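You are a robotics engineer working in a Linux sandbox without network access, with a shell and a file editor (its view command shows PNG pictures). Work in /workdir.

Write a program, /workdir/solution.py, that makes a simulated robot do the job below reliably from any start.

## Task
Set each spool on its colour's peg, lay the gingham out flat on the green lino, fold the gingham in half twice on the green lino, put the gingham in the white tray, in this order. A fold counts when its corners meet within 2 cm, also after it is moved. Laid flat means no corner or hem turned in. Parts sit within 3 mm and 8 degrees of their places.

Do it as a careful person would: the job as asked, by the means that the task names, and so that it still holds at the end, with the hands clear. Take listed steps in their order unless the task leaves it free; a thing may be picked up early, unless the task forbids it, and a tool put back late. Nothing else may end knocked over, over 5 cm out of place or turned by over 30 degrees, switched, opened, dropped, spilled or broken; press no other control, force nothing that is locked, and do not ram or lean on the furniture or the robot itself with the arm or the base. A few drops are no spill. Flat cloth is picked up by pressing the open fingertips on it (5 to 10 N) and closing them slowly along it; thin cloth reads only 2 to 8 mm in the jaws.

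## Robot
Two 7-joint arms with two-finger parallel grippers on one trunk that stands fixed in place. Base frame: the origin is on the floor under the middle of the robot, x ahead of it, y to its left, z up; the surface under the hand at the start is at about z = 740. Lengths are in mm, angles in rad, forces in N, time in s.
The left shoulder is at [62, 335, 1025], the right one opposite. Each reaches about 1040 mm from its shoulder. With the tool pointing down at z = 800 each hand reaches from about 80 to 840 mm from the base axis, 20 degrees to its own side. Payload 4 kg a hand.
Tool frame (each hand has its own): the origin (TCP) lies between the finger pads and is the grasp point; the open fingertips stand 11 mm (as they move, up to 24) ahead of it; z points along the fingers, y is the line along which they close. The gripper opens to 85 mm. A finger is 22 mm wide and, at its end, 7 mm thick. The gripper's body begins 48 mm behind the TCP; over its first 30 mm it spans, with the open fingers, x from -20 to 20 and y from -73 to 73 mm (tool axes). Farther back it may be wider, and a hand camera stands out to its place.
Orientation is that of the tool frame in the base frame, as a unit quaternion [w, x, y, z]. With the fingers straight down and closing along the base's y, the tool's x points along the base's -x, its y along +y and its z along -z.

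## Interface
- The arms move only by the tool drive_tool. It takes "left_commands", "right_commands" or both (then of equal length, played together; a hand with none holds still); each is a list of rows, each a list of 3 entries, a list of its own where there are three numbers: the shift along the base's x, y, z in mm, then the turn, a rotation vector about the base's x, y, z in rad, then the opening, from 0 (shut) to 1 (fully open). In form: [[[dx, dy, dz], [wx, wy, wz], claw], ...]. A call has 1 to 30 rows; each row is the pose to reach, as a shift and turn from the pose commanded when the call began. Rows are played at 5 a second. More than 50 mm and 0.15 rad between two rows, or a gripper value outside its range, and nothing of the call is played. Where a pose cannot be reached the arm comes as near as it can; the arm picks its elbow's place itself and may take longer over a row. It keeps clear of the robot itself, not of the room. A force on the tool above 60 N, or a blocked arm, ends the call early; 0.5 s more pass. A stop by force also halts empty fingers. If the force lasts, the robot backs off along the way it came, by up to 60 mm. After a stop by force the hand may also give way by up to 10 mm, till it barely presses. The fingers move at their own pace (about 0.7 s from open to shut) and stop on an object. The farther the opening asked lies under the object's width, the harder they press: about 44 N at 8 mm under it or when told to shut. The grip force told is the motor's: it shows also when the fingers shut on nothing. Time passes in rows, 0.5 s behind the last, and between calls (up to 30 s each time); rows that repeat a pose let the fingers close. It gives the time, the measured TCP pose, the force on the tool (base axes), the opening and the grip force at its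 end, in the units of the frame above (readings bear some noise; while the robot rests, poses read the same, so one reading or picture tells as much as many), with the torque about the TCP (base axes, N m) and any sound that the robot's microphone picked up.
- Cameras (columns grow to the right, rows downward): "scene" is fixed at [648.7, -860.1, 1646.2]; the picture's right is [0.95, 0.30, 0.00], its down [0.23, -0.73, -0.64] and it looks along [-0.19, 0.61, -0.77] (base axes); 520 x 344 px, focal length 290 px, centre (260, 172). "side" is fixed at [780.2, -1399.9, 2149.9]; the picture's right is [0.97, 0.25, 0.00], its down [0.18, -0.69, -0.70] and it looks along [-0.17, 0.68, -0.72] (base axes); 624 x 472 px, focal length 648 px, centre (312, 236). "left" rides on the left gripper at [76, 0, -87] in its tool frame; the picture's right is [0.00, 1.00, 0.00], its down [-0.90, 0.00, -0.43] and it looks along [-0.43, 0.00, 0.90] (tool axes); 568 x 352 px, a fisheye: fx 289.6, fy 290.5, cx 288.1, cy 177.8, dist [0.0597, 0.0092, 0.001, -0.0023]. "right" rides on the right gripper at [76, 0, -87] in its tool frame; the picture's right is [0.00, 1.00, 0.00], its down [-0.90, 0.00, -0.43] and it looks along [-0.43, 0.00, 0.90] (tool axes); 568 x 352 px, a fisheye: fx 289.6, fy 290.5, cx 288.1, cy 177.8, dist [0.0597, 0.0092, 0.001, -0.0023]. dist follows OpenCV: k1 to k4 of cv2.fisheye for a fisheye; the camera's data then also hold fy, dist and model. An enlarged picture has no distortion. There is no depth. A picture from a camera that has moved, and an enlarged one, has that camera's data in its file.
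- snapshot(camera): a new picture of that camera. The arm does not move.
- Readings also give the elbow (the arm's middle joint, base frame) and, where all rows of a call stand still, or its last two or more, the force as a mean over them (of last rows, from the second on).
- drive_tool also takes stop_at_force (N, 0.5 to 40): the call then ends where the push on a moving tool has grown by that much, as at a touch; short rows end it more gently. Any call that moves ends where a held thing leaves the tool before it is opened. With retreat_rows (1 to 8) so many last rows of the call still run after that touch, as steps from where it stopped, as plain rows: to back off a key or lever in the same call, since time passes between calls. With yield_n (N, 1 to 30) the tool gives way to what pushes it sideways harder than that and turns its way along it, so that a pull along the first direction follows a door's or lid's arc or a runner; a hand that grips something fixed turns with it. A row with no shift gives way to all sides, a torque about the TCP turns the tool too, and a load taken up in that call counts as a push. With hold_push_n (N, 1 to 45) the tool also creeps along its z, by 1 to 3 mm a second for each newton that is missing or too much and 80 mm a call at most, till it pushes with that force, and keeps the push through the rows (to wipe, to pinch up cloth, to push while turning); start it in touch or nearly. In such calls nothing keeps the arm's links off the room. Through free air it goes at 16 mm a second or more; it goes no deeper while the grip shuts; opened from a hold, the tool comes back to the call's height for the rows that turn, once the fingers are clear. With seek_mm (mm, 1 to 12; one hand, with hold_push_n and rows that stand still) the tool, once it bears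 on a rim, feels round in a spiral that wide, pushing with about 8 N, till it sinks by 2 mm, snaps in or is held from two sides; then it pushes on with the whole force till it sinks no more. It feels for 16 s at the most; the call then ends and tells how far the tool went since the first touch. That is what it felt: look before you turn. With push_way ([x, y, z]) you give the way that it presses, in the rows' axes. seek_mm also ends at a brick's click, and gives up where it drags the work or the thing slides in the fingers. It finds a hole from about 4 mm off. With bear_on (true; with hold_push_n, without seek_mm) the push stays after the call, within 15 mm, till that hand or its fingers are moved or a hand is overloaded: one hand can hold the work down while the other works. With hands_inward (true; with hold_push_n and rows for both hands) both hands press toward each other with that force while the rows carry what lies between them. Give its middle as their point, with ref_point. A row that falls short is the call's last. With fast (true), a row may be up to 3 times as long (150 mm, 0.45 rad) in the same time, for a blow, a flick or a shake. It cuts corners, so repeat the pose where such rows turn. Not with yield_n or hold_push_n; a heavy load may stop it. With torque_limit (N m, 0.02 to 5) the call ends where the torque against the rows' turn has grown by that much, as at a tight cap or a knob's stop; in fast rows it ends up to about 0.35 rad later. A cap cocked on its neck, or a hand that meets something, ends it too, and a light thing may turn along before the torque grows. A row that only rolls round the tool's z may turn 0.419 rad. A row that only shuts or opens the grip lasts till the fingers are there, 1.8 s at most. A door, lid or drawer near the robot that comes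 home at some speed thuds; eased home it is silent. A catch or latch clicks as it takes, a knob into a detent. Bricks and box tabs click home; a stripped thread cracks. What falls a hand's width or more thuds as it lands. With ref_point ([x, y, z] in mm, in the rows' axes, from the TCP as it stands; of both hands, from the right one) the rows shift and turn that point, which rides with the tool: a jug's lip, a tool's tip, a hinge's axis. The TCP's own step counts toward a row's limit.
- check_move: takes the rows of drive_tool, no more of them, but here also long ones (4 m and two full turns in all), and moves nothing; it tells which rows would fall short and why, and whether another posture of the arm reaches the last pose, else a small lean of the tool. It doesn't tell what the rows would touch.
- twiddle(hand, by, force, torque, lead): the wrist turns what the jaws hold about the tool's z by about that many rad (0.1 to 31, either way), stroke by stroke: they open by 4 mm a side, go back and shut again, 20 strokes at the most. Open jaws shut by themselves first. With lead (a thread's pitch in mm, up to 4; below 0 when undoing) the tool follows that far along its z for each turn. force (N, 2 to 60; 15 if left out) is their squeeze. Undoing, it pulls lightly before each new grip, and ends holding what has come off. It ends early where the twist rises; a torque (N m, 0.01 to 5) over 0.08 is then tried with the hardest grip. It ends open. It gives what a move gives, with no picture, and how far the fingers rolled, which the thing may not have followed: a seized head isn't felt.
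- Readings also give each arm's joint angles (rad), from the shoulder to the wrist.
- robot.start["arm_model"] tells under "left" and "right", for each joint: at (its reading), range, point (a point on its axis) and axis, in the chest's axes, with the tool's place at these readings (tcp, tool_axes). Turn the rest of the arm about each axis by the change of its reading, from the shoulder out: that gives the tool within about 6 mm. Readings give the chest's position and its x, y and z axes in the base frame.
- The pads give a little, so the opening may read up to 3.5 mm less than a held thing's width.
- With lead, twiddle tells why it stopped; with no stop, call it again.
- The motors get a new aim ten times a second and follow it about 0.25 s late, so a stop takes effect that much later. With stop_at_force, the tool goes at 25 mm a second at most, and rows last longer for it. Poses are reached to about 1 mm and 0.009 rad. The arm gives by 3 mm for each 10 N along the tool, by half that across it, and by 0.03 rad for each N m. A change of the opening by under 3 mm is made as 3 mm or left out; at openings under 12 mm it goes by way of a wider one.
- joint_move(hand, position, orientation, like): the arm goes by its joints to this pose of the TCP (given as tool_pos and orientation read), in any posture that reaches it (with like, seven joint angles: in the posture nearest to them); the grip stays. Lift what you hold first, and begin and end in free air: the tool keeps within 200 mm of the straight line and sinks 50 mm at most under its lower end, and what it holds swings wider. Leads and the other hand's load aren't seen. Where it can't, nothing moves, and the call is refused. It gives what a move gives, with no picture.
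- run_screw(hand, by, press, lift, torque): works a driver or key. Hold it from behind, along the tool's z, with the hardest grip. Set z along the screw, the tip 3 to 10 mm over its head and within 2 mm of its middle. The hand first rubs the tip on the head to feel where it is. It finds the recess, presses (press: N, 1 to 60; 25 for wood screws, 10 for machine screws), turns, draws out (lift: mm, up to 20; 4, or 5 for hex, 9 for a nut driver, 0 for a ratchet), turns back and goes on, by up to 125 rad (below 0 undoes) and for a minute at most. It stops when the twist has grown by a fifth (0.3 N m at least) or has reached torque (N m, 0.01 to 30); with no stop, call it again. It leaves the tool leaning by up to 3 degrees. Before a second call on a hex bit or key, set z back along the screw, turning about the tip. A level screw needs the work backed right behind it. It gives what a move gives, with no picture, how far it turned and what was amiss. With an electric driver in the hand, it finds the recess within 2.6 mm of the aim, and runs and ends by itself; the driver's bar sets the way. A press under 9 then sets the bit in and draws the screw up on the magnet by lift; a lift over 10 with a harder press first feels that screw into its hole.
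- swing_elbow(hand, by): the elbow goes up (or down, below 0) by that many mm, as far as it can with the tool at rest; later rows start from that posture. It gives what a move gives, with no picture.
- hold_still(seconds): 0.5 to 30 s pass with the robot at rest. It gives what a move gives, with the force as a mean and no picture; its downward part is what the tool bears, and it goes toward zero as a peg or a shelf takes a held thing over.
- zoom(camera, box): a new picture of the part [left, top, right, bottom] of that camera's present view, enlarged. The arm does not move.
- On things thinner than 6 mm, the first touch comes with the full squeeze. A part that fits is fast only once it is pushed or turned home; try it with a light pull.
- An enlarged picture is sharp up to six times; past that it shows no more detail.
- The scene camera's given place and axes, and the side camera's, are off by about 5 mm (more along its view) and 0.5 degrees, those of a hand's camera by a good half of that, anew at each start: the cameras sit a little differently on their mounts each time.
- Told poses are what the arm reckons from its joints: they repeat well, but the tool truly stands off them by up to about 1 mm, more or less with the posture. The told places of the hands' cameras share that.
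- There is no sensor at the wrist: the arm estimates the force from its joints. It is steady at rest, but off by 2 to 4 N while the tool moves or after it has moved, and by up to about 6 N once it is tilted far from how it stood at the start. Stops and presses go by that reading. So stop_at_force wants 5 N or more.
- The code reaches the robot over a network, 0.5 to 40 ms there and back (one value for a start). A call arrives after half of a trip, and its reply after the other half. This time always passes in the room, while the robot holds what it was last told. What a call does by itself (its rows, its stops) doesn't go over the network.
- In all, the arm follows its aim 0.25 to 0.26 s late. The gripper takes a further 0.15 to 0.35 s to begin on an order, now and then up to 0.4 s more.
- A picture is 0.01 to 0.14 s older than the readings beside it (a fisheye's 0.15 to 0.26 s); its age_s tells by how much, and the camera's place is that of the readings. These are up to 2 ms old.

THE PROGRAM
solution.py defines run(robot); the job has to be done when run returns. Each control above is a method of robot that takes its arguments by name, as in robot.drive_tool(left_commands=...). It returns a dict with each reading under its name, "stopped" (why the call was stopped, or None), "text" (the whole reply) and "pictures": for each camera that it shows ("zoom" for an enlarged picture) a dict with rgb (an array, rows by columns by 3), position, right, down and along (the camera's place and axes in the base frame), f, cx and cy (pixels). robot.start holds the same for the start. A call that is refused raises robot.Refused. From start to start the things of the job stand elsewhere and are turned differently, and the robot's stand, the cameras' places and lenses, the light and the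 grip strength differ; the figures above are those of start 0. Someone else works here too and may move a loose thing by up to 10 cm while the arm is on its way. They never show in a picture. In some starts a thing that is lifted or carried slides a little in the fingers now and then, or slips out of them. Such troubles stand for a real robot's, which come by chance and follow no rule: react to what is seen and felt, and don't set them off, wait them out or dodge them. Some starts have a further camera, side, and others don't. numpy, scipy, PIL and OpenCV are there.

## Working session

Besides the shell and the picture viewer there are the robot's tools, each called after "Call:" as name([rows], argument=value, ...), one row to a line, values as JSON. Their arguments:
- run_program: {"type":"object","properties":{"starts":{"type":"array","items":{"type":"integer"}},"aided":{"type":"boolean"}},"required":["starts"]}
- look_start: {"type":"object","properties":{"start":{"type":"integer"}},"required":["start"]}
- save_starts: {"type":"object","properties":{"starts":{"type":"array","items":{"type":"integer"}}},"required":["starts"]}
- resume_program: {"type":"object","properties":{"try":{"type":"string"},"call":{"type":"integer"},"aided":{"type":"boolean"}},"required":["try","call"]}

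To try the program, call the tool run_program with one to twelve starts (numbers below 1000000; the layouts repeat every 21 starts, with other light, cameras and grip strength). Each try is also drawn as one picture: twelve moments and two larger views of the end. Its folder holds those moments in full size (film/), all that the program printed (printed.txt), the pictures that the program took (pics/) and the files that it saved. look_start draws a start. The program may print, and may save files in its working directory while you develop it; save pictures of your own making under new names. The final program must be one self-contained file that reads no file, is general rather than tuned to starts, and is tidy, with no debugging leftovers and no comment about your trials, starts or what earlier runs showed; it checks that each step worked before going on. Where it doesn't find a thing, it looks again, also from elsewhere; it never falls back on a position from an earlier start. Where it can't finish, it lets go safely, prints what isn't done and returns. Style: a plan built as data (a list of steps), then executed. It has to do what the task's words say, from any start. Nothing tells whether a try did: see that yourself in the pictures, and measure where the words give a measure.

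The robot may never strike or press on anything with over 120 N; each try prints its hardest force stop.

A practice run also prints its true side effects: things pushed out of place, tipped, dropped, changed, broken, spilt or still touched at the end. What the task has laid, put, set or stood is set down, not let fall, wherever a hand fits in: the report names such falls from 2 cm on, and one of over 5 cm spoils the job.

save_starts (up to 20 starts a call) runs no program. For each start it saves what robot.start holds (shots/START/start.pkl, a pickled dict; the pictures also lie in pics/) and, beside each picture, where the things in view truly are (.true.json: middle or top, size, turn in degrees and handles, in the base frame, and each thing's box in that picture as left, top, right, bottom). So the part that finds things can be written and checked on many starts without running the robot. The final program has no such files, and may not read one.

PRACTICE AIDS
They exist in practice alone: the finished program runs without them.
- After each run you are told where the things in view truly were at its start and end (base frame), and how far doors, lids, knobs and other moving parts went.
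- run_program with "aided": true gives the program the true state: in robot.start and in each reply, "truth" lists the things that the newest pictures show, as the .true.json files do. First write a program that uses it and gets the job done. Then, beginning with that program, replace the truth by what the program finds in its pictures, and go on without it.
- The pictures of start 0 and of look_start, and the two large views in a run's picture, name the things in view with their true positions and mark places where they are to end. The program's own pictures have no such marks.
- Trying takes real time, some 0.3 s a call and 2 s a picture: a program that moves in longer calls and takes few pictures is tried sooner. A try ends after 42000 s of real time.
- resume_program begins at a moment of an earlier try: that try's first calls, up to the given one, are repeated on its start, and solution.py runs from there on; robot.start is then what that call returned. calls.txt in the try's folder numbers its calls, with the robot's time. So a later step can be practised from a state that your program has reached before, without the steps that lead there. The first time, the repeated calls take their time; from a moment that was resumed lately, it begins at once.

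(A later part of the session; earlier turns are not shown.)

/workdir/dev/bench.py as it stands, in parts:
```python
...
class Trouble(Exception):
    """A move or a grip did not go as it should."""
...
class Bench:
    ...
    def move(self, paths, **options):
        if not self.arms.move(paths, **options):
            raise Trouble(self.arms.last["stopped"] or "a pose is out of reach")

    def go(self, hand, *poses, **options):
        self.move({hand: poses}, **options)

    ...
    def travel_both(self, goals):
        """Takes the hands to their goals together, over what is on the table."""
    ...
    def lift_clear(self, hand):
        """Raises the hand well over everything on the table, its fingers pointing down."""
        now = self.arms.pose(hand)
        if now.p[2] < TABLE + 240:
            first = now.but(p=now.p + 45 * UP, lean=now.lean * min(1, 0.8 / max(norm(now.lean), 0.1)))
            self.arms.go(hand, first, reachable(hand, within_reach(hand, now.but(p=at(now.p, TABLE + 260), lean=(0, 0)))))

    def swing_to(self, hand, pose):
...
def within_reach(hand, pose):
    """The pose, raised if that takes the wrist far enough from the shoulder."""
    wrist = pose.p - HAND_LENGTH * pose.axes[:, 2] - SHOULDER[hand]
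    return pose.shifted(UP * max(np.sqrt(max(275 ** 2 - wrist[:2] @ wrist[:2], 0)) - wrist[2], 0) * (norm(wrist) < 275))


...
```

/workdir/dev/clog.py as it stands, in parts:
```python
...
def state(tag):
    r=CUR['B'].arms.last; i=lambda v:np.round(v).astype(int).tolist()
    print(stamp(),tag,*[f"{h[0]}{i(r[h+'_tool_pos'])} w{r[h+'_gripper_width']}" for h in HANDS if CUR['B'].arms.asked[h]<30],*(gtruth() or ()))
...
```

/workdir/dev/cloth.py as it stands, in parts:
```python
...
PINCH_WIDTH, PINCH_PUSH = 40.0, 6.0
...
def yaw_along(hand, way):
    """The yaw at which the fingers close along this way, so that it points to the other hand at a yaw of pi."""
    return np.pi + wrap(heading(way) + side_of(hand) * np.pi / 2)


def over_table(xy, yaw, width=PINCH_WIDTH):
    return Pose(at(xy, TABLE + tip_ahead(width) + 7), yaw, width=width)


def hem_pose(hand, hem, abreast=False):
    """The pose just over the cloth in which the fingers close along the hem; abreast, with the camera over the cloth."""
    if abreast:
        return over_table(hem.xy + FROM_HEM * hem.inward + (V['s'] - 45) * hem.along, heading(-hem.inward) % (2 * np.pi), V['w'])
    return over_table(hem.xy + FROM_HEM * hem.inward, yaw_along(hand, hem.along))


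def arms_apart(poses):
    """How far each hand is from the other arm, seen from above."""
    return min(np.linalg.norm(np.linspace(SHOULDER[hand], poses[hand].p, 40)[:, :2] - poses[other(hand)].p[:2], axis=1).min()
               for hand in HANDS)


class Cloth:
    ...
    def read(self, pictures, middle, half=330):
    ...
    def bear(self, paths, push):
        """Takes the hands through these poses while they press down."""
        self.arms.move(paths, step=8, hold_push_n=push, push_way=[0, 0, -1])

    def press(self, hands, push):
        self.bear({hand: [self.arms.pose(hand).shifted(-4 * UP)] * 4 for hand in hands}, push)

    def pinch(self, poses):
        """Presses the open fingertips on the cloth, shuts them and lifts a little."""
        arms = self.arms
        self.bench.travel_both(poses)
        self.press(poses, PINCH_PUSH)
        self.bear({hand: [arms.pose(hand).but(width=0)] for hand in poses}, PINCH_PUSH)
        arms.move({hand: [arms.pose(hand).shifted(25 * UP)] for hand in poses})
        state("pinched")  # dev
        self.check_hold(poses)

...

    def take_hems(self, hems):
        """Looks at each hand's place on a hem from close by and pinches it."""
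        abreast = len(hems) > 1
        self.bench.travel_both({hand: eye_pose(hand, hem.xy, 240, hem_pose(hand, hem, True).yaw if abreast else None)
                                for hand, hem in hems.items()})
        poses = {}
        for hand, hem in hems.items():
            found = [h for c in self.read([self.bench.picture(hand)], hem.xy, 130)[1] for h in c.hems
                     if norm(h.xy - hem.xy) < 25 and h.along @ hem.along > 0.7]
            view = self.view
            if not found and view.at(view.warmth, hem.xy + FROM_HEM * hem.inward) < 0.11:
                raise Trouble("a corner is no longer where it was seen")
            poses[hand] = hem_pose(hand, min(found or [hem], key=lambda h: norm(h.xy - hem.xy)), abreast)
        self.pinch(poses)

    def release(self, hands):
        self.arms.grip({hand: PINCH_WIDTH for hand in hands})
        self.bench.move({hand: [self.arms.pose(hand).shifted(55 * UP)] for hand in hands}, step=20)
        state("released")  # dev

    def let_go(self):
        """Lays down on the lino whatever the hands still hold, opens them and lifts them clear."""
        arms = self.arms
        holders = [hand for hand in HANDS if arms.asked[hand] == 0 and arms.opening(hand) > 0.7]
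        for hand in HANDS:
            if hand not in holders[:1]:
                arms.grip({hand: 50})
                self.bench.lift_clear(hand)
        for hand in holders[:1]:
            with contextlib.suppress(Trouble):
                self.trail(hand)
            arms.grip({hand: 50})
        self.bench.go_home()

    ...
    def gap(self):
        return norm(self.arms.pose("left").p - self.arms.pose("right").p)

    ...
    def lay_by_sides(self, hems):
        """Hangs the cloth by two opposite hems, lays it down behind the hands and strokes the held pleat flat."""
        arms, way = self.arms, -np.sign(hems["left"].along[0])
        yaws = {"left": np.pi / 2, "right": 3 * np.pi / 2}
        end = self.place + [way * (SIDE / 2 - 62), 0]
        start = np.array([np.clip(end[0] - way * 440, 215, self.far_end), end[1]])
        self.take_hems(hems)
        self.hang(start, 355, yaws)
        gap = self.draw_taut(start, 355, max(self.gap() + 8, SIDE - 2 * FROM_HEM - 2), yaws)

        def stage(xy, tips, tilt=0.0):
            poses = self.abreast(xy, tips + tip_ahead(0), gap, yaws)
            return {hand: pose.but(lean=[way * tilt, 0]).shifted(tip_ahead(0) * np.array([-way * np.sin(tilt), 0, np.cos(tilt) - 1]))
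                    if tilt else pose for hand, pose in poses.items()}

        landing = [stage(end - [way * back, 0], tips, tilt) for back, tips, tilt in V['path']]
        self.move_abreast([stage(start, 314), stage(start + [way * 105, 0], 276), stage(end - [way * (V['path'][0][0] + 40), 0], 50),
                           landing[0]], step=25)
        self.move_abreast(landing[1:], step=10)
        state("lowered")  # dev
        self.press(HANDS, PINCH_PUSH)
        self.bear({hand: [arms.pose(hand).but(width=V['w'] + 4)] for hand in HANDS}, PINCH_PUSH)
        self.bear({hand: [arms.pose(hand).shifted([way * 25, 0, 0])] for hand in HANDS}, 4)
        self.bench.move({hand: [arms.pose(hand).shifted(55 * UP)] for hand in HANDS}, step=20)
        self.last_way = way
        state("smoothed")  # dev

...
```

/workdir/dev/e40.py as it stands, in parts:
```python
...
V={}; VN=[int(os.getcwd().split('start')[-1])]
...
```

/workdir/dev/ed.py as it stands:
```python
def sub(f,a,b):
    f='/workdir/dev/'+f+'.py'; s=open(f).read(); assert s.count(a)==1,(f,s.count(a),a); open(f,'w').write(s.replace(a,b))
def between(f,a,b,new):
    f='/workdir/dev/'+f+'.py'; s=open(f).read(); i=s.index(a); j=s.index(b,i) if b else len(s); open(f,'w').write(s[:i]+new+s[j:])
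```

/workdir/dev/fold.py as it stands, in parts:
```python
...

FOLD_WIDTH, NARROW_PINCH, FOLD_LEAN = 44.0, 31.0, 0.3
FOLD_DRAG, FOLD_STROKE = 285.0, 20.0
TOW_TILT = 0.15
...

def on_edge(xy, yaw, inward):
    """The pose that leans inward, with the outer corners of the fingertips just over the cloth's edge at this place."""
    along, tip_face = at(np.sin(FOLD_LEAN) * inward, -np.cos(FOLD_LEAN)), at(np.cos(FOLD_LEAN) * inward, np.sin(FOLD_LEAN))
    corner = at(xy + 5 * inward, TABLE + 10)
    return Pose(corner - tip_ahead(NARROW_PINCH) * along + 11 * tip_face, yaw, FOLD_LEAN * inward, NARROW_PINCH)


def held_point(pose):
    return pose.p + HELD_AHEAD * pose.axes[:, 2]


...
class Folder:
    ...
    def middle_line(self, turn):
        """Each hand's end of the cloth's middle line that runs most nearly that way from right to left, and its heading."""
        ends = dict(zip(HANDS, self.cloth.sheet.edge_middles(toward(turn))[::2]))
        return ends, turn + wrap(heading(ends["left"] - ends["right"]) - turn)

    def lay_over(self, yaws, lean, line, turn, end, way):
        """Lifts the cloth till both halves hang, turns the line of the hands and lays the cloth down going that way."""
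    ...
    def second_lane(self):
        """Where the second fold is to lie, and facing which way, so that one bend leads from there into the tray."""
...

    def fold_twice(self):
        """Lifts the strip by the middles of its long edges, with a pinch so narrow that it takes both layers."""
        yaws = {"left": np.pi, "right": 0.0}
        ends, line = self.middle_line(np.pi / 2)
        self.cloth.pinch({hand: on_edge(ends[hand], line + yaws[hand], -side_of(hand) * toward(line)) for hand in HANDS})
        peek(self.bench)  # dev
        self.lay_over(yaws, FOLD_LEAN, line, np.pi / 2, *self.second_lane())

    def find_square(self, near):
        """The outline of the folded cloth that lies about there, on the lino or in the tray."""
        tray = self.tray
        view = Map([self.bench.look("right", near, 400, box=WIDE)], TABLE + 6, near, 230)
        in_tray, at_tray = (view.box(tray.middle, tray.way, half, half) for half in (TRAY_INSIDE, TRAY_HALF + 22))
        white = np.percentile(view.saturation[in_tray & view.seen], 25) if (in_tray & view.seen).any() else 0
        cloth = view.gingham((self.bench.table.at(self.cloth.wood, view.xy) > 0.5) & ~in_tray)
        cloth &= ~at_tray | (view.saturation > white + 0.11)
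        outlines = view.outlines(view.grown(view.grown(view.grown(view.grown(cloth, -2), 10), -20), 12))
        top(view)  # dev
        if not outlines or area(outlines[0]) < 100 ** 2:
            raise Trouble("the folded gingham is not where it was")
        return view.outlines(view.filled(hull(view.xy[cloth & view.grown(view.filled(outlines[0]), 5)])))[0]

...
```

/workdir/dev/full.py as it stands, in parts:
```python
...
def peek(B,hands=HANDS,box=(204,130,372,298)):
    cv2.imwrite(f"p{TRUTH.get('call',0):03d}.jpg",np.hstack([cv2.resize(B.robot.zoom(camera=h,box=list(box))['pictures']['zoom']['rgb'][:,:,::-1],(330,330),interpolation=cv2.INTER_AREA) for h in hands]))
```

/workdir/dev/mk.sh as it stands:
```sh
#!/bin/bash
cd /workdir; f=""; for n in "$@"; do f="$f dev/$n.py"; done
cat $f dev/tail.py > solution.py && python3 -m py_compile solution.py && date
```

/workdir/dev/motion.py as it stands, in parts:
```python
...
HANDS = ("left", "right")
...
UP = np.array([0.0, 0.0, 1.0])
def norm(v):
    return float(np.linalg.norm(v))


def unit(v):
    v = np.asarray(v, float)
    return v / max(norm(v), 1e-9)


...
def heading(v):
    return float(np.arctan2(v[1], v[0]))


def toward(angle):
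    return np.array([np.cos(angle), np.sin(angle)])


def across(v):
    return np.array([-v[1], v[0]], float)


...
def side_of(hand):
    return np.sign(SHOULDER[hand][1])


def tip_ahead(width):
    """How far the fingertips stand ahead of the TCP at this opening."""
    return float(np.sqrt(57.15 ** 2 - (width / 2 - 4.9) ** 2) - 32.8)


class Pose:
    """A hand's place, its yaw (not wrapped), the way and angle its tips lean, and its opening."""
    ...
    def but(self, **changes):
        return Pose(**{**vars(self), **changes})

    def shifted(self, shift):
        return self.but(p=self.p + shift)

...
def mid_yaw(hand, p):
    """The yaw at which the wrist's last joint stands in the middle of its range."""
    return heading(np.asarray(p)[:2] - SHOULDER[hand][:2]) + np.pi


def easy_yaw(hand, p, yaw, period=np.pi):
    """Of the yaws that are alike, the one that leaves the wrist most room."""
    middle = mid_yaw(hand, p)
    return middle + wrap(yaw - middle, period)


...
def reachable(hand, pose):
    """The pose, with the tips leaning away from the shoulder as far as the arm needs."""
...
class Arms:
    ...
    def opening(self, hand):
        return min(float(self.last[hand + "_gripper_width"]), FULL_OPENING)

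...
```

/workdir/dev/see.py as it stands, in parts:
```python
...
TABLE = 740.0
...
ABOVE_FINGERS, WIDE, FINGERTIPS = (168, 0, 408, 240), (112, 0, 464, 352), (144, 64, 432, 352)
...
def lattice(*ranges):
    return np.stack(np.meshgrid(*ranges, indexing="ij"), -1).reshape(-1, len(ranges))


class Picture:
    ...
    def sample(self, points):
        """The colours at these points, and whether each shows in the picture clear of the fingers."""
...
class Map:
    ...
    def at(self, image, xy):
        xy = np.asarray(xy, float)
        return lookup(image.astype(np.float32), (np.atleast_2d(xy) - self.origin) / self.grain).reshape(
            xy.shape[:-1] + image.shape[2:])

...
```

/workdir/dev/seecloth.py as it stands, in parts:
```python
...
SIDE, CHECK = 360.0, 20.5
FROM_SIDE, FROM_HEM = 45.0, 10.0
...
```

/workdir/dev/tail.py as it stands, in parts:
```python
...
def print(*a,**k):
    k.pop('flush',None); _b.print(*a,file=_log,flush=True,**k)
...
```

View /workdir/view/m.png

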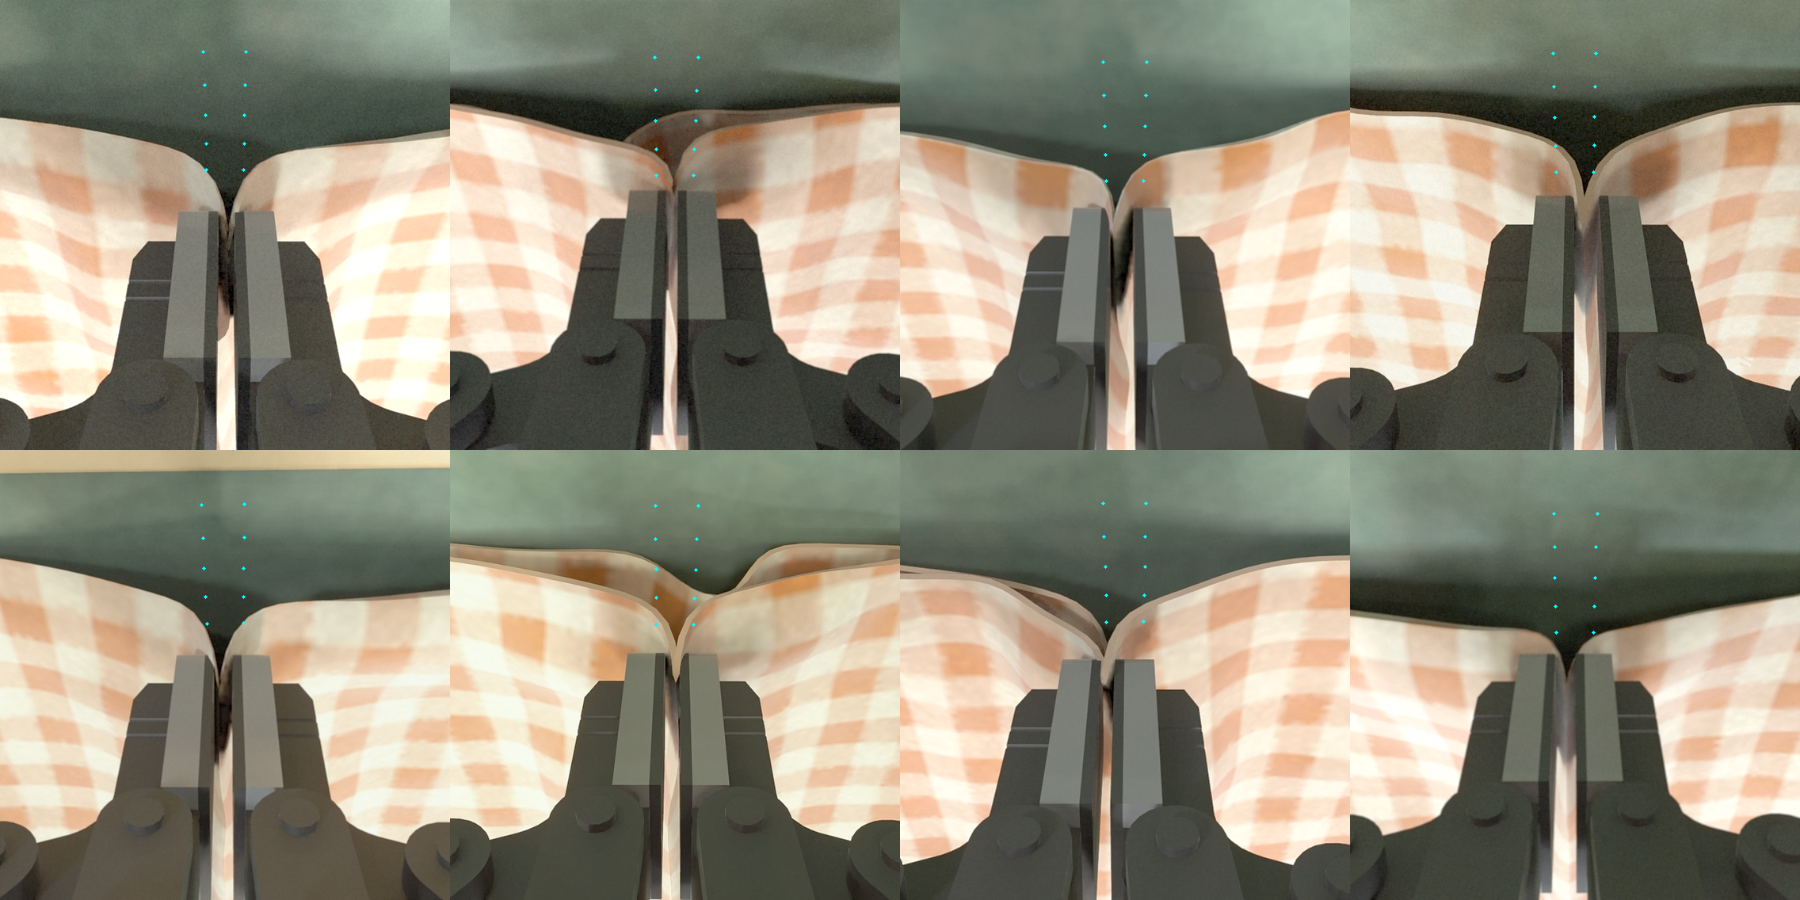

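```bash
cd /workdir && python3 - <<'E'
exec(open('dev/ed.py').read())
# gentle failure of a pinch, tolerant release, safe yaw
between('cloth','def hem_pose(hand, hem, abreast=False):','def arms_apart','''def hem_pose(hand, hem, abreast=False):
    """The pose just over the cloth in which the fingers close along the hem; abreast, with the camera over the cloth."""
    if abreast:
        return over_table(hem.xy + 12 * hem.inward + (V['s'] - 45) * hem.along,  # 
                          easy_yaw(hand, hem.xy, heading(-hem.inward), 2 * np.pi), V['w'])
    return over_table(hem.xy + FROM_HEM * hem.inward, yaw_along(hand, hem.along))


''')
between('cloth','    def pinch(self, poses):','    def take_hems','''    def gather(self, poses, push=PINCH_PUSH):
        """Presses the open fingertips on the cloth, shuts them and lifts a little; tells whether all of them hold it."""
        arms = self.arms
        self.bench.travel_both(poses)
        self.press(poses, push)
        self.bear({hand: [arms.pose(hand).but(width=0)] for hand in poses}, push)
        self.rise(poses, 28)
        state("pinched")  # dev
        return self.holds(poses)

    def put_back(self, poses):
        """Lowers what the fingers have gathered and draws it flat again by opening them."""
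        self.arms.move({hand: [pose.but(width=0)] for hand, pose in poses.items()}, step=15)
        self.press(poses, PINCH_PUSH)
        self.bear({hand: [self.arms.pose(hand).but(width=pose.width + 2)] for hand, pose in poses.items()}, PINCH_PUSH)
        self.rise(poses, 20)

    def pinch(self, poses):
        if not self.gather(poses):
            self.put_back(poses)
            raise Trouble("the fingers missed the cloth")

    def rise(self, hands, by):
        self.arms.move({hand: [self.arms.pose(hand).shifted(by * UP)] for hand in hands}, step=28)

    def holds(self, hands):
        return all(self.arms.opening(hand) > 0.9 for hand in hands)

    def check_hold(self, hands):
        if not self.holds(hands):
            raise Trouble("the cloth is not in the fingers")

''')
sub('cloth','''if norm(h.xy - hem.xy) < 25 and h.along @ hem.along > 0.7]''','''if norm(h.xy - hem.xy) < 25 and min(h.along @ hem.along, h.inward @ hem.inward) > 0.7]''')
sub('cloth','''        self.bench.move({hand: [self.arms.pose(hand).shifted(55 * UP)] for hand in hands}, step=20)
        state("released")''','''        self.rise(hands, 55)
        state("released")''')
sub('cloth','''        self.bench.move({hand: [arms.pose(hand).shifted(55 * UP)] for hand in HANDS}, step=20)
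        self.last_way''','''        self.rise(HANDS, 55)
        self.last_way''')
sub('cloth','max(self.gap() + 8, SIDE - 2 * FROM_HEM - 2)','max(self.gap() + 6, SIDE - 28)')
sub('cloth','''holders = [hand for hand in HANDS if arms.asked[hand] == 0 and arms.opening(hand) > 0.7]''','''holders = [hand for hand in HANDS if arms.asked[hand] == 0 and self.holds([hand])]''')
sub('bench','''            self.arms.go(hand, first, reachable(hand, within_reach(hand, now.but(p=at(now.p, TABLE + 260), lean=(0, 0)))))
''','''            middle = mid_yaw(hand, now.p)
            high = Pose(at(now.p, TABLE + 260), np.clip(now.yaw, middle - 2, middle + 2), width=now.width)
            self.arms.go(hand, first, reachable(hand, within_reach(hand, high)))
''')
between('fold','    def fold_twice(self):','    def find_square','''    def holds_all_layers(self, hand):
        """Whether lino shows right under the lifted pleat, as it does not if a layer was left behind."""
        picture, pose = self.bench.picture(hand, FINGERTIPS), self.arms.pose(hand)
        inward = unit(pose.lean)
        places = held_point(pose)[:2] + lattice(np.arange(-4, 4.1), np.arange(-2, 2.1, 0.5)) @ np.array([across(inward), inward])
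        red, green, _ = picture.sample(np.array([at(xy, TABLE + 3) for xy in places]))[0].reshape(9, -1, 3).mean(1).T
        print("  under", np.log((red + 3) / (green + 3)).round(2).tolist())  # dev
        return self.cloth.holds([hand]) and np.min((red + 3) / (green + 3)) < 1.05

    def fold_twice(self):
        """Lifts the strip by the middles of its long edges, with a pinch so narrow that it takes both layers."""
        cloth, yaws = self.cloth, {"left": np.pi, "right": 0.0}
        ends, line = self.middle_line(np.pi / 2)
        for hand in sorted(HANDS, key=lambda h: -ends[h] @ self.spine_way):
            for depth, width in SECOND_PINCHES:
                pose = on_edge(ends[hand], line + yaws[hand], -side_of(hand) * toward(line), depth, width)
                if cloth.gather({hand: pose}, 10) and self.holds_all_layers(hand):
                    break
                peek(self.bench, [hand])  # dev
                cloth.put_back({hand: pose})
            else:
                raise Trouble("the fingers do not take both layers")
        peek(self.bench)  # dev
        self.lay_over(yaws, FOLD_LEAN, line, np.pi / 2, *self.second_lane())

''')
between('fold','def on_edge(xy, yaw, inward):','def held_point','''def on_edge(xy, yaw, inward, depth, width):
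    """The pose that leans inward, with the outer corners of the fingertips just over the cloth, that far from its edge."""
    along, tip_face = at(np.sin(FOLD_LEAN) * inward, -np.cos(FOLD_LEAN)), at(np.cos(FOLD_LEAN) * inward, np.sin(FOLD_LEAN))
    corner = at(xy + depth * inward, TABLE + 10)
    return Pose(corner - tip_ahead(width) * along + 11 * tip_face, yaw, FOLD_LEAN * inward, width)


''')
sub('fold','''FOLD_WIDTH, NARROW_PINCH, FOLD_LEAN = 44.0, 31.0, 0.3
''','''FOLD_WIDTH, FOLD_LEAN = 44.0, 0.3
SECOND_PINCHES = ((7, 32), (11, 35), (5, 30), (14, 40), (8, 33))
''')
E
cat dev/e34.py dev/e35.py | head -50; grep -n "FROM_HEM" dev/{cloth,fold,seecloth}.py | cut -c1-120
```

```text
def run(robot):
    global INSIDE,NARROW_PINCH,TILT
    B=begin(robot,3000); l,r,p=KNOWN[os.getcwd().split('start')[-1]]; B.offsets={'left':np.array(l),'right':np.array(r)}
    T=Tray(B); C=Cloth(B,T); F=Folder(C,T); B.arms.rest(); C.make_room()
    C.sheet=Sheet(C.inspect(np.array([515.,-30]))[0]); F.spine_way=toward(np.pi/2); state(f'strip {C.sheet.sides}')
    INSIDE,NARROW_PINCH,TILT=VAR.get(RUN,(6,31,0.15))
    F.fold_twice(); F.put_away()
VAR={}
def run(robot):
    global FOLD_LEAN,FOLD_WIDTH
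    B=begin(robot,3000); A=B.arms; C=Cloth(B,None); A.rest(); h='right'
    W,FOLD_LEAN,push,W2={68:(28,0.0,6,44),69:(28,0.45,6,44),70:(34,0.0,10,56),71:(22,0.0,10,36)}[RUN]
    inward=np.array([0,1.]); xy=np.array([512.5,-117+(6 if FOLD_LEAN else -2)])
    for w in (W,W2):
        FOLD_WIDTH=w; P=lambda z:on_edge(xy,z,np.pi/2,inward)
        if w==W: B.travel(h,P(10))
        else: A.go(h,P(9).but(width=0),step=12); A.go(h,P(9)); A.rest(); peek(B,[h])
        C.press([h],push,push_way=[0,0,-1]); peek(B,[h])
        A.go(h,A.pose(h).but(width=0),hold_push_n=push,push_way=[0,0,-1]); state('pinched')
        A.go(h,A.pose(h).shifted(30*UP),step=20); peek(B,[h]); state('hang')
    for _ in range(3): peek(B,[h]) if 0 else 0
dev/cloth.py:24:    return over_table(hem.xy + FROM_HEM * hem.inward, yaw_along(hand, hem.along))
dev/cloth.py:148:            if not found and view.at(view.warmth, hem.xy + FROM_HEM * hem.inward) < 0.11:
dev/fold.py:107:        self.cloth.pinch({hand: leaning(hand, over_table(ends[hand] - FROM_HEM * side_of(hand) * toward(
dev/seecloth.py:6:FROM_SIDE, FROM_HEM = 45.0, 10.0
```

```bash
cd /workdir && ls && ls dev && wc -l dev/*.py && cat dev/all.sh
```

```text
__pycache__
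dev
pics
runs
shots
solution.py
start0
summ.py
summ2.py
view
all.sh
base.py
bench.py
cal.py
cal2.py
cal3.py
cast.py
clog.py
cloth.py
cloth_v1.py
cloth_v2.py
cloth_v3.py
cs.py
ctx.sh
curl.py
dbg.py
e1.py
e10.py
e11.py
e12.py
e13.py
e14.py
e15.py
e16.py
e17.py
e18.py
e19.py
e2.py
e20.py
e21.py
e23.py
e24.py
e25.py
e26.py
e27.py
e28.py
e29.py
e3.py
e30.py
e31.py
e32.py
e33.py
e34.py
e35.py
e36.py
e37.py
e38.py
e39.py
e4.py
e40.py
e41.py
e5.py
e6.py
e7.py
e8.py
e9.py
ears.py
ed.py
fine.py
fold.py
fold_v1.py
fold_v2.py
full.py
h.py
held.py
lay.py
log.py
mk.sh
mont.py
motion.py
noS.py
pj.py
plan.py
r.sh
res.sh
rough.py
see.py
seecloth.py
seecloth_v1.py
seq.py
show.sh
spools.py
sum.py
t1.py
t2.py
t3.py
t4.py
t5.py
t6.py
t7.py
tail.py
tray.py
varpics.py
w.py
x.py
y.py
z.py
    78 dev/base.py
   194 dev/bench.py
    25 dev/cal.py
    50 dev/cal2.py
    41 dev/cal3.py
    16 dev/cast.py
    24 dev/clog.py
   363 dev/cloth.py
   257 dev/cloth_v1.py
   295 dev/cloth_v2.py
   324 dev/cloth_v3.py
    38 dev/cs.py
    12 dev/curl.py
    63 dev/dbg.py
    26 dev/e1.py
    20 dev/e10.py
    17 dev/e11.py
     6 dev/e12.py
    11 dev/e13.py
    14 dev/e14.py
    31 dev/e15.py
    16 dev/e16.py
    30 dev/e17.py
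    18 dev/e18.py
    19 dev/e19.py
    21 dev/e2.py
    25 dev/e20.py
    10 dev/e21.py
    10 dev/e23.py
     6 dev/e24.py
    10 dev/e25.py
     7 dev/e26.py
     6 dev/e27.py
    12 dev/e28.py
    25 dev/e29.py
    24 dev/e3.py
    26 dev/e30.py
    11 dev/e31.py
    31 dev/e32.py
    21 dev/e33.py
     8 dev/e34.py
    13 dev/e35.py
    31 dev/e36.py
    18 dev/e37.py
    33 dev/e38.py
    37 dev/e39.py
    25 dev/e4.py
    10 dev/e40.py
    10 dev/e41.py
    24 dev/e5.py
    25 dev/e6.py
    26 dev/e7.py
    13 dev/e8.py
    16 dev/e9.py
    17 dev/ears.py
     4 dev/ed.py
    21 dev/fine.py
   196 dev/fold.py
    83 dev/fold_v1.py
   171 dev/fold_v2.py
    12 dev/full.py
    29 dev/h.py
    12 dev/held.py
    14 dev/lay.py
    31 dev/log.py
    19 dev/mont.py
   185 dev/motion.py
     1 dev/noS.py
     6 dev/pj.py
    44 dev/plan.py
    19 dev/rough.py
   307 dev/see.py
   112 dev/seecloth.py
    61 dev/seecloth_v1.py
    15 dev/seq.py
   267 dev/spools.py
    24 dev/sum.py
    18 dev/t1.py
     6 dev/t2.py
    20 dev/t3.py
    17 dev/t4.py
     8 dev/t5.py
     6 dev/t6.py
     9 dev/t7.py
    10 dev/tail.py
    68 dev/tray.py
    15 dev/varpics.py
    20 dev/w.py
    21 dev/x.py
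    37 dev/y.py
     9 dev/z.py
  4436 total
#!/bin/bash
/workdir/dev/mk.sh motion see seecloth bench spools tray cloth fold plan log clog x full "$@"
```

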